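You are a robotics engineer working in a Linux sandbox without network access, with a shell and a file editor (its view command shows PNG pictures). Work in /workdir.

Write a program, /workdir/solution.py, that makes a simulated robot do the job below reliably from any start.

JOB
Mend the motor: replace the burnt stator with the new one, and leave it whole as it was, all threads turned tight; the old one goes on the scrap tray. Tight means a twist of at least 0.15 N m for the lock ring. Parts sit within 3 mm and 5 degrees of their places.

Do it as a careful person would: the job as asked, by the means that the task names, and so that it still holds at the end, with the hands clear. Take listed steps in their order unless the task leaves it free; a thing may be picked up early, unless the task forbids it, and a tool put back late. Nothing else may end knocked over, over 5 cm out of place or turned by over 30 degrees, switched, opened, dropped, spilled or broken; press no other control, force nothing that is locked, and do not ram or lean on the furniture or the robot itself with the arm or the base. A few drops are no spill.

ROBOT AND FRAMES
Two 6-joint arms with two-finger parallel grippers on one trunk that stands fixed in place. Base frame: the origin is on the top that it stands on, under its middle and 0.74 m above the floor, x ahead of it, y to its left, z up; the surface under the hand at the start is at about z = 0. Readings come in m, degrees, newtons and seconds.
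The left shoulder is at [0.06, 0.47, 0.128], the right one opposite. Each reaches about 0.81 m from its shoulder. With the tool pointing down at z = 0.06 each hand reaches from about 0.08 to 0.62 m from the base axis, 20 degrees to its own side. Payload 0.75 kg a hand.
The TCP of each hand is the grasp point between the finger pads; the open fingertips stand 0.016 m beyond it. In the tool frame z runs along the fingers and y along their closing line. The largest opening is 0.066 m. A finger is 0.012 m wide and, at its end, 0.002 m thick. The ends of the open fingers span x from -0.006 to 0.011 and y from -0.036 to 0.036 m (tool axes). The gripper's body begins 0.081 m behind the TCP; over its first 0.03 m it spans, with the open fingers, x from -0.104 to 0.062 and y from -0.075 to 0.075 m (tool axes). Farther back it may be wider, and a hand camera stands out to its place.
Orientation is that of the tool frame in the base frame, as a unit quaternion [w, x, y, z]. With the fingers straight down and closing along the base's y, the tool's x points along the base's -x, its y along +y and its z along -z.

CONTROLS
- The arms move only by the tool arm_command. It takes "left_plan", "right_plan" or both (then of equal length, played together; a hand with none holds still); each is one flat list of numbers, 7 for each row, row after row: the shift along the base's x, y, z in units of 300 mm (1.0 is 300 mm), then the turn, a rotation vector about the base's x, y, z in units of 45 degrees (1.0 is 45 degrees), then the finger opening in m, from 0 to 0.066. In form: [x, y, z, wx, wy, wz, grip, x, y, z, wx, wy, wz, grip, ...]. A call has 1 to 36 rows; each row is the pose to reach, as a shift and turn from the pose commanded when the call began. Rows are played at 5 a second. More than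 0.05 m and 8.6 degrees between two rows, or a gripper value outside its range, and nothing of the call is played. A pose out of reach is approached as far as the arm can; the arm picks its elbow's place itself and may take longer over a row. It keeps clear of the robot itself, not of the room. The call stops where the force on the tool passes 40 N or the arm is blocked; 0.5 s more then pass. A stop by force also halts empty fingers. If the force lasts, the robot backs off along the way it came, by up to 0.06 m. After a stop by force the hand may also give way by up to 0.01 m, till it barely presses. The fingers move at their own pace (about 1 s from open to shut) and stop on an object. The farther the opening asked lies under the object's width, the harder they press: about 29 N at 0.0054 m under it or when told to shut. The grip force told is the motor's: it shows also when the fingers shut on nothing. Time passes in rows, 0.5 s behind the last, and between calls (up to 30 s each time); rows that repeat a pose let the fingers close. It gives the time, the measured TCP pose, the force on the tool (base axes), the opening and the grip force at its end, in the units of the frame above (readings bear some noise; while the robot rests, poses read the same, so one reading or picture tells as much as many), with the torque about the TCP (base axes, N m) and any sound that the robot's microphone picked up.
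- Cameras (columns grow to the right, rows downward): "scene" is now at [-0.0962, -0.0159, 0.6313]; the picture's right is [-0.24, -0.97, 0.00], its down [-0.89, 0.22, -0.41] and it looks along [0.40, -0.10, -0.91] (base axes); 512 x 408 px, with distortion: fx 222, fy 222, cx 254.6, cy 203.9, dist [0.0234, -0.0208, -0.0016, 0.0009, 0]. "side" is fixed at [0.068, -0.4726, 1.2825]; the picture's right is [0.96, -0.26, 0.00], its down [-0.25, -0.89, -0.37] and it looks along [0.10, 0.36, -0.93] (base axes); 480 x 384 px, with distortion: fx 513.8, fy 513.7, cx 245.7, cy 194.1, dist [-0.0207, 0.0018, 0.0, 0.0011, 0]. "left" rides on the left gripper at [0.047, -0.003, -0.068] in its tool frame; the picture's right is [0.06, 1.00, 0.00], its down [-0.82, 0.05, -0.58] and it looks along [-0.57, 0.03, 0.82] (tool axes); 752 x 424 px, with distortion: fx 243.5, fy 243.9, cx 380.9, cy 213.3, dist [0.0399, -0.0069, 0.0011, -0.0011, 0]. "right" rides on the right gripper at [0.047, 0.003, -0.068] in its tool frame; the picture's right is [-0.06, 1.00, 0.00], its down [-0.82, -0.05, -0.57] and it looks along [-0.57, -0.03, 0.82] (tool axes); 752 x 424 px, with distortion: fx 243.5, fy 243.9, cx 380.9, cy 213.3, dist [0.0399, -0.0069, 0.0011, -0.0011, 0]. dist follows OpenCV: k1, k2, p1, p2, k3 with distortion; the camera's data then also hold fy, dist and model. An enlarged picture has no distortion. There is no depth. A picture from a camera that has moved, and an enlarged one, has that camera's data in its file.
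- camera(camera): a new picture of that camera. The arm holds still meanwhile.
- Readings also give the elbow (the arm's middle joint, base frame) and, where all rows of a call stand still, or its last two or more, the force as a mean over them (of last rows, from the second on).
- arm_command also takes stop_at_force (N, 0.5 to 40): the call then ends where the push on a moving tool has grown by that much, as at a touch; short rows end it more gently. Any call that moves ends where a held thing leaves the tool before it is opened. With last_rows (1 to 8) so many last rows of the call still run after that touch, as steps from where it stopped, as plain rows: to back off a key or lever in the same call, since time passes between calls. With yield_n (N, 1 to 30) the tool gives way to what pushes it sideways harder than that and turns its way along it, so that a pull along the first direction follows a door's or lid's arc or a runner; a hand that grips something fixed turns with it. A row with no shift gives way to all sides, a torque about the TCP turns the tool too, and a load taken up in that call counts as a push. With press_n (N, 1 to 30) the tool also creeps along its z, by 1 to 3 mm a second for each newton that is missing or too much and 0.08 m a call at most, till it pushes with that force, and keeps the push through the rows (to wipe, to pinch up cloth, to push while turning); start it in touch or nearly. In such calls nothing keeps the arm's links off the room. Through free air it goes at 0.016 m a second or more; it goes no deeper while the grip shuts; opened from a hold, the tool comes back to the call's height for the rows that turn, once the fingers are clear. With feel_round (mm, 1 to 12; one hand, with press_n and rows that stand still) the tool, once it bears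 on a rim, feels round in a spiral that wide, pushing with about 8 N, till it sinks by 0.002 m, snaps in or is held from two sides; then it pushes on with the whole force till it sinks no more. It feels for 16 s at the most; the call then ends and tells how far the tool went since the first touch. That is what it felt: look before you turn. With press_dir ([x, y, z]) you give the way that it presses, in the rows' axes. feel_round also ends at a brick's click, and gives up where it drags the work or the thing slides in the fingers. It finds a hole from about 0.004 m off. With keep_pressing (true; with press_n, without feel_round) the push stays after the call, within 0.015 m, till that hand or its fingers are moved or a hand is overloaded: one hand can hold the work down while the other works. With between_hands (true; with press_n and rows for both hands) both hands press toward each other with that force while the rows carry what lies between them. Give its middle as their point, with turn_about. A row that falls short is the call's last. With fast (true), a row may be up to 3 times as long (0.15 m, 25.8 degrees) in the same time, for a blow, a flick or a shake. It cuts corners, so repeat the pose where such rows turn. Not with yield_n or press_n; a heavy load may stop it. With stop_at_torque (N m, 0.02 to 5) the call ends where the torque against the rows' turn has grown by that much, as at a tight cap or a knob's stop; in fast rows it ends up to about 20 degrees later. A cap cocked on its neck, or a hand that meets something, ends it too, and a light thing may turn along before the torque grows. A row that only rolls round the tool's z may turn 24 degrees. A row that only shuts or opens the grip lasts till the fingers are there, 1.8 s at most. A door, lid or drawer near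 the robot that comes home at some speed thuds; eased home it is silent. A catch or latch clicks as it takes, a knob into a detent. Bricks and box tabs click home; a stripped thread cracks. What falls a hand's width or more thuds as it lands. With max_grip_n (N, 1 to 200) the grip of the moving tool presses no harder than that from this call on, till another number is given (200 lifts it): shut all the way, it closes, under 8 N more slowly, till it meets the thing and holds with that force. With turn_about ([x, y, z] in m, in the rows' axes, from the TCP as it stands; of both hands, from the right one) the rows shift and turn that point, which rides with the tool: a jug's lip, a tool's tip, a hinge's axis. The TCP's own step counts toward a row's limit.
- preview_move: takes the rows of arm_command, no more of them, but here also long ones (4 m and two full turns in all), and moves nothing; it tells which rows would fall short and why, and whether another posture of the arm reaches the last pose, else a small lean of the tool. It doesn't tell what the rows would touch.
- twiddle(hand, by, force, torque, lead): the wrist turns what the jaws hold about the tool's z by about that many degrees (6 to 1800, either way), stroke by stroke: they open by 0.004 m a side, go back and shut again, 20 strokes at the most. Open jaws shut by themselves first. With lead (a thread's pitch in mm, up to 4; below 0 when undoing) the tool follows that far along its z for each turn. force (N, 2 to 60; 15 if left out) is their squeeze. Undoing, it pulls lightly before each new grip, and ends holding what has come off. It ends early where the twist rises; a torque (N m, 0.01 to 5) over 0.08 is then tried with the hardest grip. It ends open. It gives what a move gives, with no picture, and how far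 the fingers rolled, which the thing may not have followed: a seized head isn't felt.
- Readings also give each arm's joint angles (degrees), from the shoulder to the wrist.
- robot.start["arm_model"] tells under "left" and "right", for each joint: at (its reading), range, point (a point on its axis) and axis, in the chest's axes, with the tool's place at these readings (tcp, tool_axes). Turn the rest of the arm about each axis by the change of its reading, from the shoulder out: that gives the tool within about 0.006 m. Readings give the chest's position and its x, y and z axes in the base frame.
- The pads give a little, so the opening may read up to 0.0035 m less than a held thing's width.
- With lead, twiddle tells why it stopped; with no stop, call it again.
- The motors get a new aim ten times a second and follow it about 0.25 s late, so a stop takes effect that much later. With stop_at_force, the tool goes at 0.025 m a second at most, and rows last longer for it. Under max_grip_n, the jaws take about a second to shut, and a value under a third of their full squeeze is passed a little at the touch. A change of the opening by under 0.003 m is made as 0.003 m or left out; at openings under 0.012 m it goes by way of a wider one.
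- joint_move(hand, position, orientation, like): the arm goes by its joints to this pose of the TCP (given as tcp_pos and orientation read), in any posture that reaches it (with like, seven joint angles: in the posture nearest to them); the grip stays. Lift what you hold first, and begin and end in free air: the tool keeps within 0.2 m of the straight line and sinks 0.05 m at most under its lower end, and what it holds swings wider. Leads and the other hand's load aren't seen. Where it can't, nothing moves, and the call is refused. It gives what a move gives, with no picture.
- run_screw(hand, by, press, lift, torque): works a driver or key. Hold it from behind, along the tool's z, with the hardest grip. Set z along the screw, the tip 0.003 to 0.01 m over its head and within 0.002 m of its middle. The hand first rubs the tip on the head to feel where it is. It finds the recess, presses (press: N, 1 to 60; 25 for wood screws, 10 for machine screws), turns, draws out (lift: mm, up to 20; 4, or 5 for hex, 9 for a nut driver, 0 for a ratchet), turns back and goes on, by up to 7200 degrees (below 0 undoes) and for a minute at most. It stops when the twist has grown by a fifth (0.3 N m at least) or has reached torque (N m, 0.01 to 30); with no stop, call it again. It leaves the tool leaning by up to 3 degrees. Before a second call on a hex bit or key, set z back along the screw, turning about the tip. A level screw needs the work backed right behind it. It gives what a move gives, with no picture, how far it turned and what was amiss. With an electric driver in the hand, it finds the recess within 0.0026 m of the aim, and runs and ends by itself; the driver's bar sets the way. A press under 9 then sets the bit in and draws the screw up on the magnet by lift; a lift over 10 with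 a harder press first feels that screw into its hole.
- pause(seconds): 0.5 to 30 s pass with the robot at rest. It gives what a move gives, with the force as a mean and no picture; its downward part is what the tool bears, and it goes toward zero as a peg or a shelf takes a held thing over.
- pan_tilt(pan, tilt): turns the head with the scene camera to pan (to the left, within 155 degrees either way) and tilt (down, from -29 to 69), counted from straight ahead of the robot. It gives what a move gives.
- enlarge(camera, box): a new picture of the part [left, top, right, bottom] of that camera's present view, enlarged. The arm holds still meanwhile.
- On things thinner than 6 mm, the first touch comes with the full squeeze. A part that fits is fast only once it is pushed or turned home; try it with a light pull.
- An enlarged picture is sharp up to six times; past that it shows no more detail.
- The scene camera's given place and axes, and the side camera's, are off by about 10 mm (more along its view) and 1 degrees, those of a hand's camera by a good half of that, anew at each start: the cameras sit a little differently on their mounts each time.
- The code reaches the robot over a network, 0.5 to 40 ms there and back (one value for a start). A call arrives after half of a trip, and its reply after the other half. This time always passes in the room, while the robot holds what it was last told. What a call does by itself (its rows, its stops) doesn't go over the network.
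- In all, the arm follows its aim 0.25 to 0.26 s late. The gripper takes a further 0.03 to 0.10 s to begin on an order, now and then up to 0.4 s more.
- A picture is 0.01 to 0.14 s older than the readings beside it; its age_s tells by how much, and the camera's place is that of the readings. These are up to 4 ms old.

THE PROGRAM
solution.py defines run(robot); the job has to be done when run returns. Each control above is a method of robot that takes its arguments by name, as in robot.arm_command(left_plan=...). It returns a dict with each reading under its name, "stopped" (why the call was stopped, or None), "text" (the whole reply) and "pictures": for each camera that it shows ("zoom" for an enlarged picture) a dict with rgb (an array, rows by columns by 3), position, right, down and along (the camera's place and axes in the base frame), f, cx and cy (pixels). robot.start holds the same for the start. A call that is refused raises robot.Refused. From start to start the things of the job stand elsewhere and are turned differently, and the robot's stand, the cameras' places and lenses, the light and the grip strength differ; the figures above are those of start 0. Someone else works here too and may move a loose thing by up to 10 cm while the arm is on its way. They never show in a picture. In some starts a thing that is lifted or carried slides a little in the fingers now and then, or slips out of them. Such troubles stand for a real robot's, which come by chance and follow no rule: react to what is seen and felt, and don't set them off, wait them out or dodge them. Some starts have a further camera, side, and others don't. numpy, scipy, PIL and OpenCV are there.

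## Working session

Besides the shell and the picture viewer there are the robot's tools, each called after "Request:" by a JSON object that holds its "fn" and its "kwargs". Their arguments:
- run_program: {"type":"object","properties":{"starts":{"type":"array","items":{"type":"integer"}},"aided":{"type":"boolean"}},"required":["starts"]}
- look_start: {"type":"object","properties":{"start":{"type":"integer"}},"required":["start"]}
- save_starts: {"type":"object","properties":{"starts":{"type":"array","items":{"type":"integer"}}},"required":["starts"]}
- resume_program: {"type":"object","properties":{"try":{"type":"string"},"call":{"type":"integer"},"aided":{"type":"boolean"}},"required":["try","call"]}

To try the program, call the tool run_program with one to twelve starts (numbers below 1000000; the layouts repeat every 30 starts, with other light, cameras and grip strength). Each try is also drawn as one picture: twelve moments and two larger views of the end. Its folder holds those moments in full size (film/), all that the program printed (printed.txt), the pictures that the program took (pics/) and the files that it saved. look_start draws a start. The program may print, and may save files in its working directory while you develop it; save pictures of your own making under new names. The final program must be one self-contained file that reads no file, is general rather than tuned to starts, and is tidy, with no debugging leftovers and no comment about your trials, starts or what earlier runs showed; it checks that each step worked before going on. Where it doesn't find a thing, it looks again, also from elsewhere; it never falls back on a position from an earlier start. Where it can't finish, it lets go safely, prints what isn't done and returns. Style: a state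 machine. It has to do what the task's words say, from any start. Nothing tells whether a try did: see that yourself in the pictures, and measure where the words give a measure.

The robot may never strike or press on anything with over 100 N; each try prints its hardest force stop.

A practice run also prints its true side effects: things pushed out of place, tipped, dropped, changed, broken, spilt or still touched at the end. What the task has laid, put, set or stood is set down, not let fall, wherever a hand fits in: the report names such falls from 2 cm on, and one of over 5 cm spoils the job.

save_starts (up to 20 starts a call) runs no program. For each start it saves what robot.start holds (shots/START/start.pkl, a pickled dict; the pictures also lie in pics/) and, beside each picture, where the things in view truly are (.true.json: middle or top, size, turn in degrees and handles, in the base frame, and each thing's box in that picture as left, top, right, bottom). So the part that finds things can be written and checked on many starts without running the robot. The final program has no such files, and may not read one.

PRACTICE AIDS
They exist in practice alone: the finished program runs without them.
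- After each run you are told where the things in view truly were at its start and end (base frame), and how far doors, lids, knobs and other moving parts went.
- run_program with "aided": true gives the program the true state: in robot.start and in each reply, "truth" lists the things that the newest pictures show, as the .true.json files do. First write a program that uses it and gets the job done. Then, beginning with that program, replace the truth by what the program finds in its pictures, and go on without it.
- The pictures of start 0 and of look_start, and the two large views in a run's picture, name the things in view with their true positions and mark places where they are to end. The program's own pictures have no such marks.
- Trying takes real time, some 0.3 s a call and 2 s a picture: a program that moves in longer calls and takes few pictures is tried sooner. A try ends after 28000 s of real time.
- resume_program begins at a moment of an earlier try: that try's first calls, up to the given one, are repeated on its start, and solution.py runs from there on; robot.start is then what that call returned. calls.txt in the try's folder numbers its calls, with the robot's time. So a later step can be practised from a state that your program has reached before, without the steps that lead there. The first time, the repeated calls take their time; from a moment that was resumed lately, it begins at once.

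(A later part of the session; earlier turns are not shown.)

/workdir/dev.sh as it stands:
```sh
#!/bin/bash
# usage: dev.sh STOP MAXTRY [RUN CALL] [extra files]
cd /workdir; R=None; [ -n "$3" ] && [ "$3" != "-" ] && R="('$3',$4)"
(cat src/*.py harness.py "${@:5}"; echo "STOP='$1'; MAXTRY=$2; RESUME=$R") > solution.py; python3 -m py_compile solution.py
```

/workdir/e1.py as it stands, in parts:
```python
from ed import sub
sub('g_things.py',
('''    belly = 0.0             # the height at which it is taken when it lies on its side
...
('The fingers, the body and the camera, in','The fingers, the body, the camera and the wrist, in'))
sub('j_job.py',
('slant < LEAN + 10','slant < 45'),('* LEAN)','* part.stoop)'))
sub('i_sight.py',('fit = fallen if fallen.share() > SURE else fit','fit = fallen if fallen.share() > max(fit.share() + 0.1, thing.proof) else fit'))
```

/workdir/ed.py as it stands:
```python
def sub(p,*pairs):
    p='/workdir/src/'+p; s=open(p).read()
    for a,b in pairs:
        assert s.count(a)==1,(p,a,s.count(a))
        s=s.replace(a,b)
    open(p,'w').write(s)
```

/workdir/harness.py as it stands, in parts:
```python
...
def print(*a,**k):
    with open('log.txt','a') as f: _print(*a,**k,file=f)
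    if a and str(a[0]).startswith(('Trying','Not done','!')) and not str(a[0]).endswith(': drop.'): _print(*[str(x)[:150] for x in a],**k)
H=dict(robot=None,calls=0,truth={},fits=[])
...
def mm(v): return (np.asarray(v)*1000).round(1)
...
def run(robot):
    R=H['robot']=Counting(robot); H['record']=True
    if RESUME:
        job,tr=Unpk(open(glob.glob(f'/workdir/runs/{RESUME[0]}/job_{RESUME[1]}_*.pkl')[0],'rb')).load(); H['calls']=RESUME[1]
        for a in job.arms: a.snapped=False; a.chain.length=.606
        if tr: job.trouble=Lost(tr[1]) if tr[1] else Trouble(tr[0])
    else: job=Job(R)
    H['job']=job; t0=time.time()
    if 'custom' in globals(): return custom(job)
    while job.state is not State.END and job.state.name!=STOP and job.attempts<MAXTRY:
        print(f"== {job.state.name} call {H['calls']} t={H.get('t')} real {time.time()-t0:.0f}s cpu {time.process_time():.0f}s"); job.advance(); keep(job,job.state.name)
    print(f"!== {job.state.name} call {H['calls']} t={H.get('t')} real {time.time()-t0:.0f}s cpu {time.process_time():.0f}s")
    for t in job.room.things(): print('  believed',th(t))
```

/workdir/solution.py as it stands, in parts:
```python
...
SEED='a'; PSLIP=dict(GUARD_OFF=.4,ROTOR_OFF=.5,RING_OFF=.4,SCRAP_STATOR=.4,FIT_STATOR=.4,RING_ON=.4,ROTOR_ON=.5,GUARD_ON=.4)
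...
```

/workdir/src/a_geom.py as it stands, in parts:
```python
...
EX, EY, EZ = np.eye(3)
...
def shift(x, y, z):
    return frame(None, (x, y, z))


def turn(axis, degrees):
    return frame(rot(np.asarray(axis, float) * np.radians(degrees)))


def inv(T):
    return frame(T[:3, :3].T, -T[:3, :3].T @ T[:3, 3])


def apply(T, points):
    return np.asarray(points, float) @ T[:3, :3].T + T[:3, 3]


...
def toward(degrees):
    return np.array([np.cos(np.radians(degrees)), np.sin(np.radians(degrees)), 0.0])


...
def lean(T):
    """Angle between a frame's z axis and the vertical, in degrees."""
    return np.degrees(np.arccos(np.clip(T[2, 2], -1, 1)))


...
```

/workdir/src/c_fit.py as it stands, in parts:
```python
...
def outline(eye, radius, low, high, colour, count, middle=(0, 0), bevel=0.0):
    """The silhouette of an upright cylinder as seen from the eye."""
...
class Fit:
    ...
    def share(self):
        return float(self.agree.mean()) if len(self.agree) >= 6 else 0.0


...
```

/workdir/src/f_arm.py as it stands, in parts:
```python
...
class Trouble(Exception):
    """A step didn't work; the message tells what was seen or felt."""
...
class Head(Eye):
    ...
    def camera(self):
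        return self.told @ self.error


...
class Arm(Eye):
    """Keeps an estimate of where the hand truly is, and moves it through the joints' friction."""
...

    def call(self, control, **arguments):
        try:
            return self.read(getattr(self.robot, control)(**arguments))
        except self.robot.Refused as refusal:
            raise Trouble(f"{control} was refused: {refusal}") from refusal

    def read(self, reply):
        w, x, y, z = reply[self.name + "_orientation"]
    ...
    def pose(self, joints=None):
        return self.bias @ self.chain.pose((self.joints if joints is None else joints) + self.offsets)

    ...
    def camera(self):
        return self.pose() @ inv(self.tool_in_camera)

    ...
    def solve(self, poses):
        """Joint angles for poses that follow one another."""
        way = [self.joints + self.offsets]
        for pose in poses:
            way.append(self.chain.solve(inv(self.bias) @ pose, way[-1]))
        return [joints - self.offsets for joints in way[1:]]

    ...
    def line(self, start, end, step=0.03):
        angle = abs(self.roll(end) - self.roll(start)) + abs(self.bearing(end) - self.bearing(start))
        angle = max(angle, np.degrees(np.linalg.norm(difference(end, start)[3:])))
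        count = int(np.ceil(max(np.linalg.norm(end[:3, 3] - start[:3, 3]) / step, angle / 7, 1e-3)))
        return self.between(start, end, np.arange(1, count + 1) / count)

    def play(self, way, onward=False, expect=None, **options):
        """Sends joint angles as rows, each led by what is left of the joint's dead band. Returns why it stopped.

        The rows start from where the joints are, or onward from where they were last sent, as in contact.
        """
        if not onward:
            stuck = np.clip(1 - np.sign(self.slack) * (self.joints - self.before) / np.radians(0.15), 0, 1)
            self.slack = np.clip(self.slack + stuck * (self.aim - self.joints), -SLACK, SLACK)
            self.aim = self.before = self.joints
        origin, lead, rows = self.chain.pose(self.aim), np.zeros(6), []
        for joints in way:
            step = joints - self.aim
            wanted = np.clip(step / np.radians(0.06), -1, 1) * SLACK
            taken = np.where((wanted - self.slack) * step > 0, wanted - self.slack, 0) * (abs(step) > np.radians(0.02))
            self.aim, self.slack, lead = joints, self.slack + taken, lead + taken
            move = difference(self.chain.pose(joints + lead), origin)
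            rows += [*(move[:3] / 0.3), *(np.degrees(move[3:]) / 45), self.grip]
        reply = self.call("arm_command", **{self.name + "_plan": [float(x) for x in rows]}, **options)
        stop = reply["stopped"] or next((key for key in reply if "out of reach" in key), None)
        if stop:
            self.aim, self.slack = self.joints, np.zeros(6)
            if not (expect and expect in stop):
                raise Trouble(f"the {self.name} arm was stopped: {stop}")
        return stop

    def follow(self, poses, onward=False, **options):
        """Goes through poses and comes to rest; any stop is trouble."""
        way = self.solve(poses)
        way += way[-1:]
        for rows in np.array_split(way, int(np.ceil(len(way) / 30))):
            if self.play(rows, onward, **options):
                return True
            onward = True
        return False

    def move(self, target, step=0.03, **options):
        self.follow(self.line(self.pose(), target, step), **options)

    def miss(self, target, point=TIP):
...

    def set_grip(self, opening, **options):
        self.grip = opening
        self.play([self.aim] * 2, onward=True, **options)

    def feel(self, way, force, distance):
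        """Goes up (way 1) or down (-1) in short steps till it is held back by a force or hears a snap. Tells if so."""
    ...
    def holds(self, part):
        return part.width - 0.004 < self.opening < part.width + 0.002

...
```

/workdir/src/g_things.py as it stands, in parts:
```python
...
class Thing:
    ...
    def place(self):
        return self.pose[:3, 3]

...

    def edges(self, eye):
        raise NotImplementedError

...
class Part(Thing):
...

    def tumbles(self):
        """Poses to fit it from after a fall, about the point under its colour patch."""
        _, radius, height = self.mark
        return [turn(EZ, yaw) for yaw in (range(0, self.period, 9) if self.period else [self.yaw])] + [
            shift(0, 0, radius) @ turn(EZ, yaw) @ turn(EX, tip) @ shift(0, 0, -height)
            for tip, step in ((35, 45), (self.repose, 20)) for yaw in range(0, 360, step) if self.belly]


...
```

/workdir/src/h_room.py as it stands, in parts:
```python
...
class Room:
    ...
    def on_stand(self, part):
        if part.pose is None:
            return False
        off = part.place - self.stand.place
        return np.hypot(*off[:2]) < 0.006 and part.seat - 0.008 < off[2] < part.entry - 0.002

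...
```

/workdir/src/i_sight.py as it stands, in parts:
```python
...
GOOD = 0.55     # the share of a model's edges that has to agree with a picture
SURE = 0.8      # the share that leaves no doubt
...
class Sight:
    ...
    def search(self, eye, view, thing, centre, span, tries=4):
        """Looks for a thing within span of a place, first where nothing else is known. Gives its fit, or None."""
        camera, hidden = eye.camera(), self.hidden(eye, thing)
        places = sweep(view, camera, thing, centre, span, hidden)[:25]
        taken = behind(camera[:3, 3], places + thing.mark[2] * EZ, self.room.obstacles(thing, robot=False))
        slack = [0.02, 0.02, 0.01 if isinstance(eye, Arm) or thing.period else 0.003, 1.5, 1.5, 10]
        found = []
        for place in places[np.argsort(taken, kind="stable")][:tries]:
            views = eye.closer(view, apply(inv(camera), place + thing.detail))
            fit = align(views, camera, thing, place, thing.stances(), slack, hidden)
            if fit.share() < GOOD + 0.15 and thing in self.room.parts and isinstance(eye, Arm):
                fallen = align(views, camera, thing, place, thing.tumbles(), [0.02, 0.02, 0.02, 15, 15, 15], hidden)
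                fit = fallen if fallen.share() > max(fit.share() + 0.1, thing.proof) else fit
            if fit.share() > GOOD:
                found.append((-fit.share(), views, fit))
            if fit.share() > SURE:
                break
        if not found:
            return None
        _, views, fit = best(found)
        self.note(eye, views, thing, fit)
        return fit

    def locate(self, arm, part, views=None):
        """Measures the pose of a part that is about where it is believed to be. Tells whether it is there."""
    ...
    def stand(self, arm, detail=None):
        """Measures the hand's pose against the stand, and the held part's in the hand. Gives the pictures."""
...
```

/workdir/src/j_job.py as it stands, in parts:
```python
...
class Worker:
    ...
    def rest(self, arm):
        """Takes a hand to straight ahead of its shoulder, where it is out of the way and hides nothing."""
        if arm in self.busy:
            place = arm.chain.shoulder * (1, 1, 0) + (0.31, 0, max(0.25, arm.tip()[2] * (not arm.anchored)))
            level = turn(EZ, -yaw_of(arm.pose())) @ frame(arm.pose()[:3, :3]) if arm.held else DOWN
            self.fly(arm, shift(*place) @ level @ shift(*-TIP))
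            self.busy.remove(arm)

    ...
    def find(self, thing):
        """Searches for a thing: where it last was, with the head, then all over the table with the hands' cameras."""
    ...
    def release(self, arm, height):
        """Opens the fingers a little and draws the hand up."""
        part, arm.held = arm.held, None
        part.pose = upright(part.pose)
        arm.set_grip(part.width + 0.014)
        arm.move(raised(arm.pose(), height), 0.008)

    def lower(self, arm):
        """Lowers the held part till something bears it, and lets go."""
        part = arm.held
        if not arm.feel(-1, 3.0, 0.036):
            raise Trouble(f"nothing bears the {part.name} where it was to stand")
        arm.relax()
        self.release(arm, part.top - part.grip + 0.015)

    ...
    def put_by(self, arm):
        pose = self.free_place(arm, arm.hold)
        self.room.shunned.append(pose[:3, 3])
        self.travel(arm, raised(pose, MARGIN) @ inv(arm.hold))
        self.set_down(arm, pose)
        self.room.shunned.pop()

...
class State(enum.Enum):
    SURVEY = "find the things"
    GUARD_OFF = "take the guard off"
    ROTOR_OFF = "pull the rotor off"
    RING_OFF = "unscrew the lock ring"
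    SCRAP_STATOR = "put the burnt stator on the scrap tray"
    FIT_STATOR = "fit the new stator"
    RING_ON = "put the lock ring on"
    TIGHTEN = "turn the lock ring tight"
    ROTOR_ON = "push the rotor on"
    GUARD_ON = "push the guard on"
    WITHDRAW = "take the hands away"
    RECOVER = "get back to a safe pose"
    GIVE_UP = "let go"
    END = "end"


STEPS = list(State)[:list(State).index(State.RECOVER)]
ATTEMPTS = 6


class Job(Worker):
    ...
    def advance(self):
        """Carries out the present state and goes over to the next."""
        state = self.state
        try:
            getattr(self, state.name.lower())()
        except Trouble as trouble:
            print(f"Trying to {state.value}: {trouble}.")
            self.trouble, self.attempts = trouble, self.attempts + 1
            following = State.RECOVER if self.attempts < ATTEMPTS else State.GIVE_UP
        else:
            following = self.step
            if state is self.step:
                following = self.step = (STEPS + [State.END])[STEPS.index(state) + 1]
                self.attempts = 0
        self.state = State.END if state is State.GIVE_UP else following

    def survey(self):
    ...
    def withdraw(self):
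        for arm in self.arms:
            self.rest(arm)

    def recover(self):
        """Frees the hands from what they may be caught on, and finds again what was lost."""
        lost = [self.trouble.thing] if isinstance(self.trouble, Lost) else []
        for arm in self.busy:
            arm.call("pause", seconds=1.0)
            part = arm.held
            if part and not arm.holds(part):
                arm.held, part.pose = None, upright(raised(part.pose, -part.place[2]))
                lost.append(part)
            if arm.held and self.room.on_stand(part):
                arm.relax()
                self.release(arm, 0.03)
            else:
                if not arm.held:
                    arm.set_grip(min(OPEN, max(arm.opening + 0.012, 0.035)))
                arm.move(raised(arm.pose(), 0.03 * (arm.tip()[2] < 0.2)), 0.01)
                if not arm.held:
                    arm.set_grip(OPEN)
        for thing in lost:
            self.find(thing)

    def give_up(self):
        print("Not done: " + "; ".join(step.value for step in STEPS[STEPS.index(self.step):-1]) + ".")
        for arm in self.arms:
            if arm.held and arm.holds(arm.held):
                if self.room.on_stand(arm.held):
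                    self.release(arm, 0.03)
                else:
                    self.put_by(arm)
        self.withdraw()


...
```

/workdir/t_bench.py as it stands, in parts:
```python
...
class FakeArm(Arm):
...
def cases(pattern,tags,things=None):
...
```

```bash
cd /workdir; cat > t_e.py <<'EOF'
from ed import sub
sub('g_things.py',
('''        return [turn(EZ, yaw) for yaw in (range(0, self.period, 9) if self.period else [self.yaw])] + [
            shift(0, 0, radius) @ turn(EZ, yaw) @ turn(EX, tip) @ shift(0, 0, -height)
            for tip, step in ((35, 45), (self.repose, 20)) for yaw in range(0, 360, step) if self.belly]
''','''        return [turn(EZ, self.yaw)] + [shift(0, 0, radius) @ turn(EZ, yaw) @ turn(EX, tip) @ shift(0, 0, -height)
                                       for tip, step in ((35, 45), (self.repose, 20)) for yaw in range(0, 360, step)]
'''),
('''    def edges(self, eye):
        edges = outline(eye, 0.012, 0.1248''','''    def tumbles(self):
        knob = shift(0, 0, self.mark[2])
        return [knob @ turn(toward(way), tip) @ turn(EZ, yaw) @ inv(knob)
                for tip in (8, 18) for way in range(0, 360, 45) for yaw in range(0, self.period, 10)]

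    def edges(self, eye):
        edges = outline(eye, 0.012, 0.1248'''))
sub('i_sight.py',
('''            if fit.share() > GOOD:
                found.append((-fit.share(), views, fit))
            if fit.share() > SURE:
                break
''','''            if fit.share() > GOOD and (fit.shown > 0.5 or thing not in self.room.parts):
                found.append((-fit.share(), views, fit))
                if fit.share() > SURE:
                    break
'''))
EOF
python3 t_e.py; cat > t_x.py <<'EOF'
from t_bench import *
ims=[]
for run,calls in (('runs/044_start39',(48,54,65,80)),('runs/044_start40',(55,61,72,87))):
  for _,l,vs,room,th in cases(run,['search'],['Guard']):
    if l['call'] not in calls: continue
    arm=FakeArm(l,vs[:1]); S=Sight(room); t=time.time()
    f=S.search(arm,vs[0],th,th.place*(1,1,0),(.2,.2)); P=th.pose
    print(l['call'],f and f'{f.share():.2f} lean {lean(P):.1f} mid {apply(P,[0,0,.073])} {time.time()-t:.1f}s shown {f.shown:.2f}', S.locate(arm,th,vs[:1]), lean(th.pose))
EOF
python3 t_x.py
```

```text
48 0.73 lean 0.0 mid [ 0.1657 -0.1375  0.0783] 22.3s shown 0.94 True 8.537736462515939e-07
54 0.80 lean 9.0 mid [ 0.1632 -0.131   0.0824] 29.7s shown 0.75 True 8.98771048631439
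65 0.90 lean 8.7 mid [ 0.1632 -0.1312  0.0828] 9.4s shown 0.94 True 8.743072436777739
80 0.86 lean 8.5 mid [ 0.1632 -0.1314  0.0825] 10.1s shown 0.93 True 8.789827539252608
55 0.81 lean 6.6 mid [0.2752 0.1994 0.0823] 9.7s shown 0.83 True 7.356494101481742
61 0.88 lean 8.6 mid [0.2778 0.1992 0.0831] 9.7s shown 0.76 True 8.992549690594235
72 0.90 lean 8.7 mid [0.2782 0.1984 0.0824] 9.9s shown 0.84 True 8.920792889976655
87 0.88 lean 9.0 mid [0.2782 0.1974 0.0812] 9.6s shown 0.86 True 9.080649809935384
```

```bash
cd /workdir; cat > t_e.py <<'EOF'
from ed import sub
sub('f_arm.py',
('''    def call(self, control, **arguments):
        try:
            return self.read(getattr(self.robot, control)(**arguments))
        except self.robot.Refused as refusal:
            raise Trouble(f"{control} was refused: {refusal}") from refusal

''',''),
('''        reply = self.call("arm_command", **{self.name + "_plan": [float(x) for x in rows]}, **options)
''','''        reply = self.read(self.robot.arm_command(**{self.name + "_plan": [float(x) for x in rows]}))
'''),
('''    def play(self, way, onward=False, expect=None, **options):
        """Sends joint angles as rows, each led by what is left of the joint's dead band. Returns why it stopped.
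''','''    def play(self, way, onward=False):
        """Sends joint angles as rows, each led by what is left of the joint's dead band. Any stop is trouble.
'''),
('''            if not (expect and expect in stop):
                raise Trouble(f"the {self.name} arm was stopped: {stop}")
        return stop

    def follow(self, poses, onward=False, **options):
        """Goes through poses and comes to rest; any stop is trouble."""
        way = self.solve(poses)
        way += way[-1:]
        for rows in np.array_split(way, int(np.ceil(len(way) / 30))):
            if self.play(rows, onward, **options):
                return True
            onward = True
        return False

    def move(self, target, step=0.03, **options):
        self.follow(self.line(self.pose(), target, step), **options)
''','''            raise Trouble(f"the {self.name} arm was stopped: {stop}")

    def follow(self, poses):
        """Goes through poses and comes to rest."""
        way = self.solve(poses)
        way += way[-1:]
        for count, rows in enumerate(np.array_split(way, int(np.ceil(len(way) / 30)))):
            self.play(rows, onward=count > 0)

    def move(self, target, step=0.03):
        self.follow(self.line(self.pose(), target, step))
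'''),
('''    def set_grip(self, opening, **options):
        self.grip = opening
        self.play([self.aim] * 2, onward=True, **options)
''','''    def set_grip(self, opening):
        self.grip = opening
        self.play([self.aim] * 2, onward=True)
'''))
sub('j_job.py',
('arm.feel(-1, 3.0, 0.036)','arm.feel(-1, 3.0, part.place[2] + 0.025)'),
('''    GIVE_UP = "let go"
''','''    LET_GO = "let go"
'''),
('''ATTEMPTS = 6
''','''FOLLOWING = {**dict(zip(STEPS, STEPS[1:])), State.WITHDRAW: State.END, State.LET_GO: State.END}
ATTEMPTS = 6
'''),
('''        state = self.state
        try:
            getattr(self, state.name.lower())()
        except Trouble as trouble:
            print(f"Trying to {state.value}: {trouble}.")
            self.trouble, self.attempts = trouble, self.attempts + 1
            following = State.RECOVER if self.attempts < ATTEMPTS else State.GIVE_UP
        else:
            following = self.step
            if state is self.step:
                following = self.step = (STEPS + [State.END])[STEPS.index(state) + 1]
                self.attempts = 0
        self.state = State.END if state is State.GIVE_UP else following
''','''        try:
            getattr(self, self.state.name.lower())()
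        except (Trouble, self.robot.Refused) as trouble:
            print(f"Trying to {self.state.value}: {trouble}.")
            self.trouble, self.attempts = trouble, self.attempts + 1
            self.state = State.RECOVER if self.attempts < ATTEMPTS else self.abandon()
        else:
            if self.state is self.step:
                self.step, self.attempts = FOLLOWING[self.step], 0
            self.state = self.step

    def abandon(self):
        """Gives up the present step and those after it. Gives the state to go on in."""
        if self.step is State.LET_GO:
            return State.END
        print("Not done: " + "; ".join(step.value for step in STEPS[STEPS.index(self.step):]) + ".")
        self.step, self.attempts = State.LET_GO, 0
        return State.RECOVER
'''),
('''            arm.call("pause", seconds=1.0)''','''            arm.read(self.robot.pause(seconds=1.0))'''),
('''        for thing in lost:
            self.find(thing)

    def give_up(self):
        print("Not done: " + "; ".join(step.value for step in STEPS[STEPS.index(self.step):-1]) + ".")
        for arm in self.arms:
            if arm.held and arm.holds(arm.held):
                if self.room.on_stand(arm.held):
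                    self.release(arm, 0.03)
                else:
                    self.put_by(arm)
        self.withdraw()
''','''        if self.step is not State.LET_GO:
            for thing in lost:
                self.find(thing)

    def let_go(self):
        """Sets down what the hands hold: at a free place or, if that keeps failing, right where it is."""
        for arm in self.arms:
            if arm.held:
                (self.put_by if self.attempts < ATTEMPTS / 2 else self.lower)(arm)
        self.withdraw()
'''))
EOF
python3 t_e.py; grep -n "expect\|options\|\.call(" src/*.py harness.py x_*.py
cat > x_slip.py <<'EOF'
import random
SL=dict(left=None,seen=set(),rng=None)
_follow=Arm.follow
def follow(a,poses):
    job=H['job']; key=job.state.name
    if SL['rng'] is None: SL['rng']=random.Random(str(H['robot'].start['left_tcp_pos'])+SEED)
    if a.held and key not in SL['seen'] and key in PSLIP and not (job.room.on_stand(a.held)):
        SL['seen'].add(key); SL['left']=SL['rng'].randint(0,SPAN) if SL['rng'].random()<PSLIP[key] else None; SL['key']=key
    if a.held and SL['left'] is not None and SL['key']==key:
        n=SL['left']
        if n>=len(poses)-1: SL['left']=max(0,n-len(poses))
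        else:
            SL['left']=None; R=H['robot']; cmd=R.arm_command
            def hack(**kw):
                p=kw[a.name+'_plan']
                for i in range(n,len(p)//7): p[7*i+6]=a.held.width+0.012
                return cmd(**kw)
            R.arm_command=hack
            try: a.play(a.solve(poses[:n+2]))
            finally: del R.arm_command
            a.set_grip(0.0); H['robot'].camera(camera='scene'); t=[v for k_,v in H['truth'].items() if a.held.name.split()[-1] in k_ and (a.held.name[0]==k_[0] or 'stator' not in k_)]
            print('!drop',a.held.name,'from',mm(a.held.place-job.room.stand.place).round().tolist(),'->',[(x['centre'],x.get('tilt')) for x in t])
            raise Trouble('drop')
    return _follow(a,poses)
Arm.follow=follow
SPAN=16; SEED='b'; PSLIP=dict(GUARD_OFF=.4,ROTOR_OFF=.5,RING_OFF=.4,SCRAP_STATOR=.4,FIT_STATOR=.4,RING_ON=.4,ROTOR_ON=.5,GUARD_ON=.4)
EOF
sed -i "s/ and job.attempts<MAXTRY:/ and job.attempts<MAXTRY and H['calls']<2500:/" harness.py; ./dev.sh END 7 - - x_slip.py
```

```text
src/i_sight.py:10:    def __init__(self, thing, how="isn't seen where it was expected"):
harness.py:5:np.set_printoptions(precision=4, suppress=True, linewidth=200)
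```

Request:
{"fn": "run_program", "kwargs": {"starts": [9,10,16,18,31,33,36,44], "aided": true}}

```text
start 9: the program ran to its end; ended at 961 s after 782 calls; force stops 0; side effects: none; picture: runs/045_start9/film.png
truly, at the start (base frame, m): thrust stand middle [0.221, -0.063, 0.043], turned -103.0 degrees; new stator middle [0.255, 0.213, 0.012], turned -96.0 degrees; lock ring middle [0.221, -0.063, 0.08], turned -103.0 degrees; propeller rotor middle [0.221, -0.063, 0.087], turned -103.0 degrees; wire guard middle [0.221, -0.063, 0.085], turned -103.0 degrees; scrap tray top [0.25, -0.29, 0.004], turned -124.0 degrees; motor leaflet middle [0.484, -0.07, 0.133], turned -87.0 degrees; scrap tray middle [0.25, -0.29, 0.014], turned -124.0 degrees; spares tray middle [0.255, 0.213, 0.007], turned -96.0 degrees
truly, at the end (base frame, m): thrust stand middle [0.22, -0.063, 0.043], turned -103.0 degrees; new stator middle [0.221, -0.063, 0.069], turned -72.0 degrees; lock ring middle [0.22, -0.063, 0.08], turned -131.0 degrees; propeller rotor middle [0.22, -0.063, 0.087], turned -103.0 degrees; wire guard middle [0.22, -0.063, 0.085], turned -103.0 degrees; burnt stator middle [0.253, -0.29, 0.012], turned -171.0 degrees; scrap tray top [0.251, -0.291, 0.004], turned -124.0 degrees; scrap tray middle [0.251, -0.291, 0.014], turned -124.0 degrees; spares tray middle [0.258, 0.214, 0.007], turned -95.0 degrees; motor leaflet middle [0.484, -0.07, 0.133], turned -87.0 degrees
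!drop wire guard from [-45.0, -143.0, 106.0] -> [([0.177, -0.163, 0.084], 8)]
!drop burnt stator from [-13.0, -33.0, 120.0] -> [([0.221, -0.063, 0.069], 0)]
!drop new stator from [-41.0, 218.0, 80.0] -> [([0.22, 0.203, 0.019], 90)]
Trying to fit the new stator: the left arm was stopped: stopped in row 3 (left hand): the held thing left the tool; the commanded pose is now the meas
!drop rotor from [77.0, -316.0, 117.0] -> [([0.295, -0.403, 0.027], 0)]
!== END call 782 t=961.3 real 1549s cpu 75s

start 10: the program ran to its end; ended at 866 s after 742 calls; force stops 0; side effects: none; picture: runs/045_start10/film.png
truly, at the start (base frame, m): thrust stand middle [0.26, 0.037, 0.043], turned -93.0 degrees; new stator middle [0.275, 0.28, 0.012], turned -125.0 degrees; lock ring middle [0.26, 0.037, 0.08], turned -93.0 degrees; propeller rotor middle [0.26, 0.037, 0.087], turned -93.0 degrees; wire guard middle [0.26, 0.037, 0.085], turned -93.0 degrees; burnt stator middle [0.26, 0.037, 0.069], turned -93.0 degrees; scrap tray top [0.287, -0.206, 0.004], turned -98.0 degrees; spares tray middle [0.275, 0.28, 0.007], turned -125.0 degrees; motor leaflet middle [0.516, -0.086, 0.133], turned -93.0 degrees; scrap tray middle [0.287, -0.206, 0.014], turned -98.0 degrees
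truly, at the end (base frame, m): thrust stand middle [0.26, 0.037, 0.043], turned -93.0 degrees; new stator middle [0.26, 0.037, 0.069], turned -123.0 degrees; lock ring middle [0.26, 0.037, 0.08], turned 75.0 degrees; propeller rotor middle [0.26, 0.037, 0.087], turned -93.0 degrees; wire guard middle [0.26, 0.037, 0.085], turned -93.0 degrees; burnt stator middle [0.289, -0.203, 0.012], turned -90.0 degrees; scrap tray top [0.287, -0.206, 0.004], turned -98.0 degrees; spares tray middle [0.275, 0.28, 0.007], turned -125.0 degrees; scrap tray middle [0.287, -0.206, 0.014], turned -98.0 degrees; motor leaflet middle [0.516, -0.086, 0.133], turned -93.0 degrees
Trying to pull the rotor off: the left arm was stopped: stopped in row 10 (left hand): the held thing left the tool; the commanded pose is now the mea
Trying to push the guard on: the wire guard wasn't heard to snap home.
!== END call 742 t=866.5 real 1416s cpu 43s

start 16: the program ran to its end; ended at 176 s after 125 calls; force stops 0; side effects: none; picture: runs/045_start16/film.png
truly, at the start (base frame, m): thrust stand middle [0.202, 0.023, 0.043], turned -115.0 degrees; new stator middle [0.24, 0.258, 0.012], turned -98.0 degrees; lock ring middle [0.202, 0.023, 0.08], turned -115.0 degrees; propeller rotor middle [0.202, 0.023, 0.087], turned -115.0 degrees; wire guard middle [0.202, 0.023, 0.085], turned -115.0 degrees; scrap tray top [0.168, -0.249, 0.004], turned -122.0 degrees; motor leaflet middle [0.464, 0.005, 0.133], turned -88.0 degrees; spares tray middle [0.24, 0.258, 0.007], turned -98.0 degrees; scrap tray middle [0.168, -0.249, 0.014], turned -122.0 degrees
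truly, at the end (base frame, m): thrust stand middle [0.202, 0.023, 0.043], turned -115.0 degrees; new stator middle [0.24, 0.258, 0.012], turned -98.0 degrees; lock ring middle [0.202, 0.023, 0.08], turned -115.0 degrees; propeller rotor middle [0.152, -0.08, 0.019], turned -90.0 degrees; wire guard middle [0.438, 0.439, 0.073], turned -47.0 degrees; burnt stator middle [0.202, 0.023, 0.069], turned -115.0 degrees; scrap tray top [0.165, -0.256, 0.004], turned -119.0 degrees; spares tray middle [0.24, 0.258, 0.007], turned -98.0 degrees; scrap tray middle [0.165, -0.256, 0.014], turned -119.0 degrees
!drop rotor from [19.0, -126.0, 87.0] -> [([0.152, -0.08, 0.019], 107)]
Trying to pull the rotor off: the right arm was stopped: right hand out of reach, approached as far as the arm can.
Trying to pull the rotor off: the right arm was stopped: right hand out of reach, approached as far as the arm can.
Trying to pull the rotor off: the right arm was stopped: right hand out of reach, approached as far as the arm can.
Trying to pull the rotor off: the right arm was stopped: right hand out of reach, approached as far as the arm can.
Trying to pull the rotor off: the right arm was stopped: right hand out of reach, approached as far as the arm can.
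Not done: pull the rotor off; unscrew the lock ring; put the burnt stator on the scrap tray; fit the new stator; put the lock ring on; turn the lock r
!== END call 125 t=175.7 real 289s cpu 29s

start 18: the program ran to its end; ended at 822 s after 697 calls; force stops 0; side effects: none; picture: runs/045_start18/film.png
truly, at the start (base frame, m): thrust stand middle [0.26, 0.052, 0.043], turned -42.0 degrees; new stator middle [0.34, 0.321, 0.012], turned -115.0 degrees; lock ring middle [0.26, 0.052, 0.08], turned -42.0 degrees; propeller rotor middle [0.26, 0.052, 0.087], turned -42.0 degrees; wire guard middle [0.26, 0.052, 0.085], turned -42.0 degrees; scrap tray top [0.358, -0.233, 0.004], turned -105.0 degrees; scrap tray middle [0.358, -0.233, 0.014], turned -105.0 degrees; spares tray middle [0.34, 0.321, 0.007], turned -115.0 degrees; motor leaflet middle [0.585, 0.072, 0.133], turned -81.0 degrees
truly, at the end (base frame, m): thrust stand middle [0.26, 0.052, 0.043], turned -42.0 degrees; new stator middle [0.26, 0.052, 0.069], turned -90.0 degrees; lock ring middle [0.26, 0.052, 0.08], turned -74.0 degrees; propeller rotor middle [0.26, 0.052, 0.087], turned -46.0 degrees; wire guard middle [0.26, 0.052, 0.085], turned -132.0 degrees; burnt stator middle [0.363, -0.239, 0.012], turned -91.0 degrees; scrap tray top [0.358, -0.233, 0.004], turned -105.0 degrees; spares tray middle [0.343, 0.318, 0.007], turned -113.0 degrees; scrap tray middle [0.358, -0.233, 0.014], turned -105.0 degrees
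!drop wire guard from [8.0, 179.0, 85.0] -> [([0.219, 0.241, 0.073], 0)]
!drop new stator from [4.0, -1.0, 114.0] -> [([0.289, 0.085, 0.02], 0)]
!drop rotor from [126.0, 376.0, 46.0] -> [([0.396, 0.465, 0.027], 0)]
!== END call 697 t=821.5 real 1325s cpu 47s

start 31: the program ran to its end; ended at 231 s after 181 calls; force stops 0; side effects: none; picture: runs/045_start31/film.png
truly, at the start (base frame, m): thrust stand middle [0.255, -0.013, 0.043], turned -128.0 degrees; new stator middle [0.309, 0.231, 0.012], turned -76.0 degrees; lock ring middle [0.255, -0.013, 0.08], turned -128.0 degrees; propeller rotor middle [0.255, -0.013, 0.087], turned -128.0 degrees; wire guard middle [0.255, -0.013, 0.085], turned -128.0 degrees; scrap tray top [0.297, -0.264, 0.004], turned -81.0 degrees; motor leaflet middle [0.544, 0.068, 0.133], turned -86.0 degrees; spares tray middle [0.309, 0.231, 0.007], turned -76.0 degrees; scrap tray middle [0.297, -0.264, 0.014], turned -81.0 degrees
truly, at the end (base frame, m): thrust stand middle [0.255, -0.013, 0.043], turned -128.0 degrees; new stator middle [0.309, 0.231, 0.012], turned -76.0 degrees; lock ring middle [0.255, -0.013, 0.08], turned -128.0 degrees; propeller rotor middle [0.262, -0.095, 0.032], turned -173.0 degrees; wire guard middle [0.524, -0.354, 0.073], turned 146.0 degrees; burnt stator middle [0.255, -0.013, 0.069], turned -128.0 degrees; scrap tray top [0.297, -0.264, 0.004], turned -81.0 degrees; scrap tray middle [0.297, -0.264, 0.014], turned -81.0 degrees; spares tray middle [0.309, 0.231, 0.007], turned -76.0 degrees
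!drop wire guard from [49.0, -108.0, 140.0] -> [([0.286, -0.023, 0.083], 8)]
!drop rotor from [-27.0, -60.0, 121.0] -> [([0.262, -0.095, 0.032], 87)]
Trying to get back to a safe pose: the rotor doesn't stay in one place.
Trying to pull the rotor off: the rotor doesn't stay in one place.
Trying to pull the rotor off: the rotor doesn't stay in one place.
Trying to pull the rotor off: the rotor doesn't stay in one place.
Trying to pull the rotor off: the rotor doesn't stay in one place.
Not done: pull the rotor off; unscrew the lock ring; put the burnt stator on the scrap tray; fit the new stator; put the lock ring on; turn the lock r
!== END call 181 t=230.7 real 386s cpu 36s

start 33: the program ran to its end; ended at 936 s after 768 calls; force stops 0; side effects: km burnt was dropped, not set down; picture: runs/045_start33/film.png
truly, at the start (base frame, m): thrust stand middle [0.198, 0.005, 0.043], turned -94.0 degrees; new stator middle [0.184, 0.227, 0.012], turned -78.0 degrees; propeller rotor middle [0.198, 0.005, 0.087], turned -94.0 degrees; wire guard middle [0.198, 0.005, 0.085], turned -94.0 degrees; scrap tray top [0.219, -0.198, 0.004], turned -89.0 degrees; motor leaflet middle [0.458, 0.126, 0.133], turned -89.0 degrees; scrap tray middle [0.219, -0.198, 0.014], turned -89.0 degrees; spares tray middle [0.184, 0.227, 0.007], turned -78.0 degrees
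truly, at the end (base frame, m): thrust stand middle [0.198, 0.006, 0.043], turned -94.0 degrees; new stator middle [0.197, 0.005, 0.069], turned -93.0 degrees; lock ring middle [0.198, 0.006, 0.08], turned 26.0 degrees; propeller rotor middle [0.197, 0.006, 0.087], turned -99.0 degrees; wire guard middle [0.197, 0.006, 0.085], turned -94.0 degrees; burnt stator middle [0.222, -0.199, 0.012], turned -95.0 degrees; scrap tray top [0.219, -0.198, 0.004], turned -89.0 degrees; motor leaflet middle [0.458, 0.126, 0.133], turned -89.0 degrees; spares tray middle [0.18, 0.231, 0.007], turned -75.0 degrees; scrap tray middle [0.219, -0.198, 0.014], turned -89.0 degrees
!drop rotor from [-10.0, 30.0, 120.0] -> [([0.198, 0.005, 0.088], 0)]
!drop lock ring from [33.0, 126.0, 91.0] -> [([0.228, 0.166, 0.005], 0)]
!drop burnt stator from [18.0, -209.0, 94.0] -> [([0.206, -0.242, 0.019], 90)]
Trying to push the guard on: the right arm was stopped: stopped in row 3 (right hand): the held thing left the tool; the commanded pose is now the mea
!== END call 768 t=936.2 real 1510s cpu 53s

start 36: the program ran to its end; ended at 922 s after 728 calls; force stops 0; side effects: none; picture: runs/045_start36/film.png
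truly, at the start (base frame, m): thrust stand middle [0.204, -0.094, 0.043], turned -100.0 degrees; new stator middle [0.347, 0.223, 0.012], turned -73.0 degrees; lock ring middle [0.204, -0.094, 0.08], turned -100.0 degrees; propeller rotor middle [0.204, -0.094, 0.087], turned -100.0 degrees; wire guard middle [0.204, -0.094, 0.085], turned -100.0 degrees; scrap tray top [0.262, -0.297, 0.004], turned -84.0 degrees; motor leaflet middle [0.476, -0.152, 0.133], turned -92.0 degrees; spares tray middle [0.347, 0.223, 0.007], turned -73.0 degrees; scrap tray middle [0.262, -0.297, 0.014], turned -84.0 degrees
truly, at the end (base frame, m): thrust stand middle [0.204, -0.094, 0.043], turned -100.0 degrees; new stator middle [0.204, -0.094, 0.069], turned -65.0 degrees; lock ring middle [0.204, -0.094, 0.08], turned 129.0 degrees; propeller rotor middle [0.204, -0.094, 0.087], turned -100.0 degrees; wire guard middle [0.204, -0.094, 0.085], turned 170.0 degrees; burnt stator middle [0.268, -0.306, 0.012], turned -105.0 degrees; scrap tray top [0.266, -0.307, 0.004], turned -84.0 degrees; scrap tray middle [0.266, -0.307, 0.014], turned -84.0 degrees; spares tray middle [0.347, 0.223, 0.007], turned -73.0 degrees; motor leaflet middle [0.476, -0.152, 0.133], turned -92.0 degrees
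!drop wire guard from [-46.0, -149.0, 107.0] -> [([0.145, -0.224, 0.083], 9)]
!drop lock ring from [0.0, -0.0, 120.0] -> [([0.204, -0.095, 0.085], 22)]
!drop burnt stator from [65.0, -150.0, 127.0] -> [([0.247, -0.225, 0.008], 0)]
Trying to put the burnt stator on the scrap tray: the burnt stator isn't seen where it was expected.
!drop rotor from [-65.0, -141.0, 74.0] -> [([0.14, -0.234, 0.027], 0)]
!== END call 728 t=922.0 real 1488s cpu 58s

start 44: the program ran to its end; ended at 489 s after 314 calls; force stops 0; side effects: none; picture: runs/045_start44/film.png
truly, at the start (base frame, m): thrust stand middle [0.263, 0.073, 0.043], turned -122.0 degrees; new stator middle [0.337, 0.332, 0.012], turned -108.0 degrees; lock ring middle [0.263, 0.073, 0.08], turned -122.0 degrees; propeller rotor middle [0.263, 0.073, 0.087], turned -122.0 degrees; wire guard middle [0.263, 0.073, 0.085], turned -122.0 degrees; burnt stator middle [0.263, 0.073, 0.069], turned -122.0 degrees; scrap tray top [0.381, -0.225, 0.004], turned -102.0 degrees; spares tray middle [0.337, 0.332, 0.007], turned -108.0 degrees; motor leaflet middle [0.542, 0.095, 0.133], turned -95.0 degrees; scrap tray middle [0.381, -0.225, 0.014], turned -102.0 degrees
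truly, at the end (base frame, m): thrust stand middle [0.262, 0.076, 0.043], turned -122.0 degrees; new stator middle [0.337, 0.332, 0.012], turned -108.0 degrees; lock ring middle [0.144, 0.392, 0.012], turned 103.0 degrees; propeller rotor middle [0.247, 0.243, 0.027], turned 159.0 degrees; wire guard middle [0.496, 0.52, 0.073], turned -85.0 degrees; burnt stator middle [0.262, 0.076, 0.069], turned -122.0 degrees; scrap tray top [0.381, -0.225, 0.004], turned -102.0 degrees; spares tray middle [0.337, 0.332, 0.007], turned -108.0 degrees; scrap tray middle [0.381, -0.225, 0.014], turned -102.0 degrees
!drop wire guard from [-77.0, 139.0, 140.0] -> [([0.214, 0.171, 0.084], 9)]
!drop lock ring from [-6.0, 72.0, 122.0] -> [([0.162, 0.31, 0.012], 90)]
Trying to unscrew the lock ring: the lock ring isn't seen where it was expected.
Trying to unscrew the lock ring: the lock ring isn't seen where it was expected.
Trying to unscrew the lock ring: the lock ring isn't seen where it was expected.
Trying to unscrew the lock ring: the lock ring isn't seen where it was expected.
Trying to unscrew the lock ring: the lock ring isn't seen where it was expected.
Not done: unscrew the lock ring; put the burnt stator on the scrap tray; fit the new stator; put the lock ring on; turn the lock ring tight; push the 
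!== END call 314 t=489.4 real 841s cpu 115s
```

```bash
cd /workdir; awk '/!drop rotor/{f=1} f' runs/045_start16/log.txt | cut -c1-250 | head -24; echo; awk '/!drop rotor/{f=1} f' runs/045_start31/log.txt | cut -c1-220 | head -24; echo;  awk '/!drop lock/{f=1} f' runs/045_start44/log.txt | cut -c1-200 | head -34
```

```text
!drop rotor from [19.0, -126.0, 87.0] -> [([0.152, -0.08, 0.019], 107)]
Trying to pull the rotor off: drop.
== RECOVER call 78 t=103.6 real 187s cpu 15s
  [84] fly: miss [0.1 0.2 1.3] r tip=[216.   23.7 153.2] roll=-93 lean=[-0.1  7.8] F=[ -3.6 -10.1  -2.2] w=0.0659
  [85] stand: 0.90/2 corr [0.4 0.5 0.2] [-0.  -0.   0.1] thrust stand [216.1  23.9  -0. ] yaw -25.6
  [87] fly: miss [1.3 0.5 0.2] r tip=[214.8  23.4 154.3] roll=68 lean=[ 3.2 -7.8] F=[ -3.8 -10.7  -3. ] w=0.0659
  [88] stand: 0.90/2 corr [ 2.1 -2.2 -0.4] [0.1 1.  0.1] thrust stand [216.1  23.9  -0. ] yaw -25.6
  [90] stand: 0.86/2 corr [-0.6  1.1  0.1] [-0.4 -0.3 -0. ] thrust stand [216.1  23.9  -0. ] yaw -25.6
  [90] locate: False 0.29/7 shown 1.00 rotor [216.1  23.9  60. ] yaw 47.0 moved [0. 0. 0.]
  [92] fly: miss [-3.3  0.7 -4.4] r tip=[ 221.1 -138.9  204.4] roll=-0 lean=[-1.4  0.6] F=[3.  5.9 2.2] w=0.0659
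  [94] search: right True 0.80/90 shown 1.00 rotor [190.1 -78.2  22.6] yaw -93.5 moved [ -26.1 -102.1   22.6]
== ROTOR_OFF call 94 t=124.3 real 220s cpu 17s
      [96] right hand out of reach, approached as far as the arm can: row 11 (row 11: the arm would meet the robot's body; short by 0.009 m and 2.0 degrees) None
Trying to pull the rotor off: the right arm was stopped: right hand out of reach, approached as far as the arm can.
== RECOVER call 96 t=131.7 real 230s cpu 19s
== ROTOR_OFF call 100 t=136.4 real 234s cpu 19s
      [102] right hand out of reach, approached as far as the arm can: row 1 (row 1: the arm would meet the robot's body; short by 0.005 m and 3.0 degrees) None
Trying to pull the rotor off: the right arm was stopped: right hand out of reach, approached as far as the arm can.
== RECOVER call 102 t=140.7 real 242s cpu 22s
== ROTOR_OFF call 106 t=145.4 real 247s cpu 22s
      [108] right hand out of reach, approached as far as the arm can: row 1 (row 1: the arm would meet the robot's body; short by 0.004 m and 3.0 degrees) None
Trying to pull the rotor off: the right arm was stopped: right hand out of reach, approached as far as the arm can.
== RECOVER call 108 t=149.6 real 254s cpu 24s
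== ROTOR_OFF call 112 t=153.8 real 259s cpu 24s

!drop rotor from [-27.0, -60.0, 121.0] -> [([0.262, -0.095, 0.032], 87)]
Trying to pull the rotor off: drop.
== RECOVER call 104 t=135.5 real 250s cpu 26s
  [111] fly: miss [ 0.  -0.5 -0.6] r tip=[267.5 -26.4 155.1] roll=79 lean=[-0.1  0.1] F=[ 0.  -0.4  2.9] w=0.066
  [112] stand: 0.90/2 corr [ 0.5 -1.2  0.1] [ 0.8  0.4 -0. ] thrust stand [267.5 -26.9  -0. ] yaw -37.2
  [114] fly: miss [0.2 0.2 0.3] r tip=[267.3 -27.1 154.2] roll=-78 lean=[-2.1 -8.5] F=[-2.5 -9.4 -2.6] w=0.066
  [115] stand: 0.93/2 corr [-2.5  1.6  0.1] [ 0.3 -0.9  0. ] thrust stand [267.5 -26.9  -0. ] yaw -37.2
  [116] fly: miss [1.4 0.2 4. ] r tip=[266.1 -27.1 150.5] roll=-47 lean=[-0.  -6.8] F=[3.3 9.  1.7] w=0.066
  [117] stand: 0.80/2 corr [ 0.7 -0.2  0.3] [0.1 0.5 0.1] thrust stand [267.5 -26.9  -0. ] yaw -37.2
  [118] fly: miss [ 0.3  0.8 -0.2] r tip=[267.2 -27.6 154.7] roll=-18 lean=[ 0.9 -7.7] F=[3.5 9.9 0.1] w=0.066
  [119] stand: 0.94/2 corr [ 0.5 -0.8 -0.5] [-0.   0.3 -0.1] thrust stand [267.5 -26.9  -0. ] yaw -37.2
Trying to get back to a safe pose: the rotor doesn't stay in one place.
== RECOVER call 119 t=156.5 real 278s cpu 26s
== ROTOR_OFF call 123 t=161.2 real 283s cpu 26s
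  [126] fly: miss [-0.5 -0.   0.5] r tip=[268.  -26.8 154. ] roll=-37 lean=[-0. -8.] F=[0.3 1.4 2.4] w=0.066
  [127] stand: 0.78/2 corr [-0.7  0.6  0.3] [ 0.1 -0.2  0.1] thrust stand [267.5 -26.9  -0. ] yaw -37.2
  [128] fly: miss [-0.   0.6  4.3] r tip=[267.5 -27.5 150.2] roll=-6 lean=[ 0.6 -7.1] F=[3.3 5.8 0.2] w=0.066
  [129] stand: 0.95/2 corr [ 0.7 -0.4 -0.1] [-0.2  0.3 -0.1] thrust stand [267.5 -26.9  -0. ] yaw -37.2
  [130] fly: miss [-0.8  0.3 -4.5] r tip=[268.3 -27.2 159. ] roll=-44 lean=[-1.2 -9.1] F=[-2.4 -9.  -2.6] w=0.066
  [131] stand: 0.79/2 corr [-0.8  0.5  0.2] [ 0.3 -0.4  0.1] thrust stand [267.5 -26.9  -0. ] yaw -37.2
  [132] fly: miss [ 1.  -0.1  4.4] r tip=[266.5 -26.8 150.1] roll=-11 lean=[ 0.7 -7.3] F=[1.5 5.9 1.6] w=0.066
  [133] stand: 0.95/2 corr [ 0.4 -0.5 -0.3] [-0.3  0.5  0.1] thrust stand [267.5 -26.9  -0. ] yaw -37.2
Trying to pull the rotor off: the rotor doesn't stay in one place.
== RECOVER call 133 t=172.5 real 301s cpu 29s

!drop lock ring from [-6.0, 72.0, 122.0] -> [([0.162, 0.31, 0.012], 90)]
Trying to unscrew the lock ring: drop.
== RECOVER call 202 t=303.1 real 536s cpu 48s
  [208] fly: miss [ 3.1 -1.7  0.9] l tip=[264.9  69.1 128.3] roll=3 lean=[-1.8  3.7] F=[-4.   5.6 -1.2] w=0.066
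  [209] stand: 0.92/2 corr [-0.9  0.9  0.6] [ 0.1  0.1 -0.2] thrust stand [268.   67.5  -0. ] yaw -31.4
  [211] stand: 0.90/2 corr [-0.1 -0.  -0.1] [0. 0. 0.] thrust stand [268.   67.5  -0. ] yaw -31.4
  [211] locate: True 0.68/7 shown 1.00 lock ring [256.2  81.9 125.6] yaw 78.4 moved [-11.8  14.5  48.4]
== RING_OFF call 211 t=314.3 real 554s cpu 49s
  [214] fly: miss [ 0.2 -1.  -0.7] l tip=[256.   82.9 178.3] roll=6 lean=[ 0.5 -0. ] F=[ 3.6 -7.2  1.2] w=0.066
  [217] search: left False 0.55/180 shown 1.00 lock ring [256.2  81.9 125.6] yaw 78.4 moved [0. 0. 0.]
Trying to unscrew the lock ring: the lock ring isn't seen where it was expected.
== RECOVER call 217 t=326.4 real 583s cpu 61s
  [224] fly: miss [-1.1 -0.4  0.6] l tip=[269.1  67.9 128.6] roll=6 lean=[0.1 0.1] F=[-0.5 -0.7  2.1] w=0.066
  [225] stand: 0.92/2 corr [ 0.  -0.2 -0. ] [-0. -0.  0.] thrust stand [268.   67.5  -0. ] yaw -31.4
  [227] stand: 0.90/2 corr [-0.2  0.  -0.1] [0. 0. 0.] thrust stand [268.   67.5  -0. ] yaw -31.4
  [227] locate: False 0.32/7 shown 1.00 lock ring [268.   67.5  77.2] yaw 78.4 moved [0. 0. 0.]
  [229] fly: miss [ 0.7  3.9 -3.1] l tip=[237.4 113.7 203.1] roll=0 lean=[-0.5 -0.3] F=[ 2.8 -6.3  1.8] w=0.066
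  [234] search: left True 0.30/360 shown 1.00 lock ring [383.2  90.3  -6. ] yaw -0.5 moved [115.2  22.9  -6. ]
== RING_OFF call 234 t=341.0 real 618s cpu 68s
  [236] fly: miss [ 0.2 -2.  -3.2] l tip=[369.6 472.1 253.2] roll=-0 lean=[0.1 0. ] F=[ 5.8 -1.3  3.1] w=0.066
  [237] fly: miss [-1.6 -1.2  1.9] r tip=[255.2  31.4 208.1] roll=0 lean=[  0.1 -19.7] F=[-2.8 -8.2 -3.4] w=0.066
  [238] stand: 0.92/5 corr [ 6.8 -5.  -0.7] [-1.5 -5.5  4.9] thrust stand [268.   67.5  -0. ] yaw -31.4
  [241] fly: miss [ 5.8 -2.9 -0.5] r tip=[377.5  92.4  38.9] roll=37 lean=[  0.4 -39.7] F=[0.5 0.7 3.1] w=0.066
  [243] locate: False 0.05/7 shown 1.00 lock ring [383.2  90.3  -6. ] yaw -0.5 moved [0. 0. 0.]
  [246] search: right False 0.30/180 shown 1.00 lock ring [383.2  90.3  -6. ] yaw -0.5 moved [0. 0. 0.]
Trying to unscrew the lock ring: the lock ring isn't seen where it was expected.
== RECOVER call 246 t=372.2 real 663s cpu 79s
  [254] fly: miss [ -1.8  -2.6 -19.8] r tip=[ 371.9 -467.3  269.8] roll=-1 lean=[-1.4 -0.6] F=[-4.  -0.7 -2.5] w=0.066
  [256] fly: miss [-0.9 -0.7  0.3] l tip=[268.9  68.1 128.9] roll=2 lean=[0.1 0.1] F=[-2.3  1.5 -3.8] w=0.066
  [257] stand: 0.91/2 corr [0.3 0.1 0.1] [ 0.   0.  -0.1] thrust stand [268.   67.5  -0. ] yaw -31.4
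  [259] stand: 0.91/2 corr [-0.2  0.  -0.1] [-0. -0.  0.] thrust stand [268.   67.5  -0. ] yaw -31.4
  [259] locate: True 0.71/7 shown 1.00 lock ring [256.7  82.9 124.4] yaw -1.2 moved [-11.3  15.5  47.2]
== RING_OFF call 259 t=397.3 real 689s cpu 80s
  [262] fly: miss [-0.8  1.5 -2.3] l tip=[257.4  81.4 178.7] roll=2 lean=[ 0.  -0.4] F=[ 4.3 -6.7  2. ] w=0.066
```

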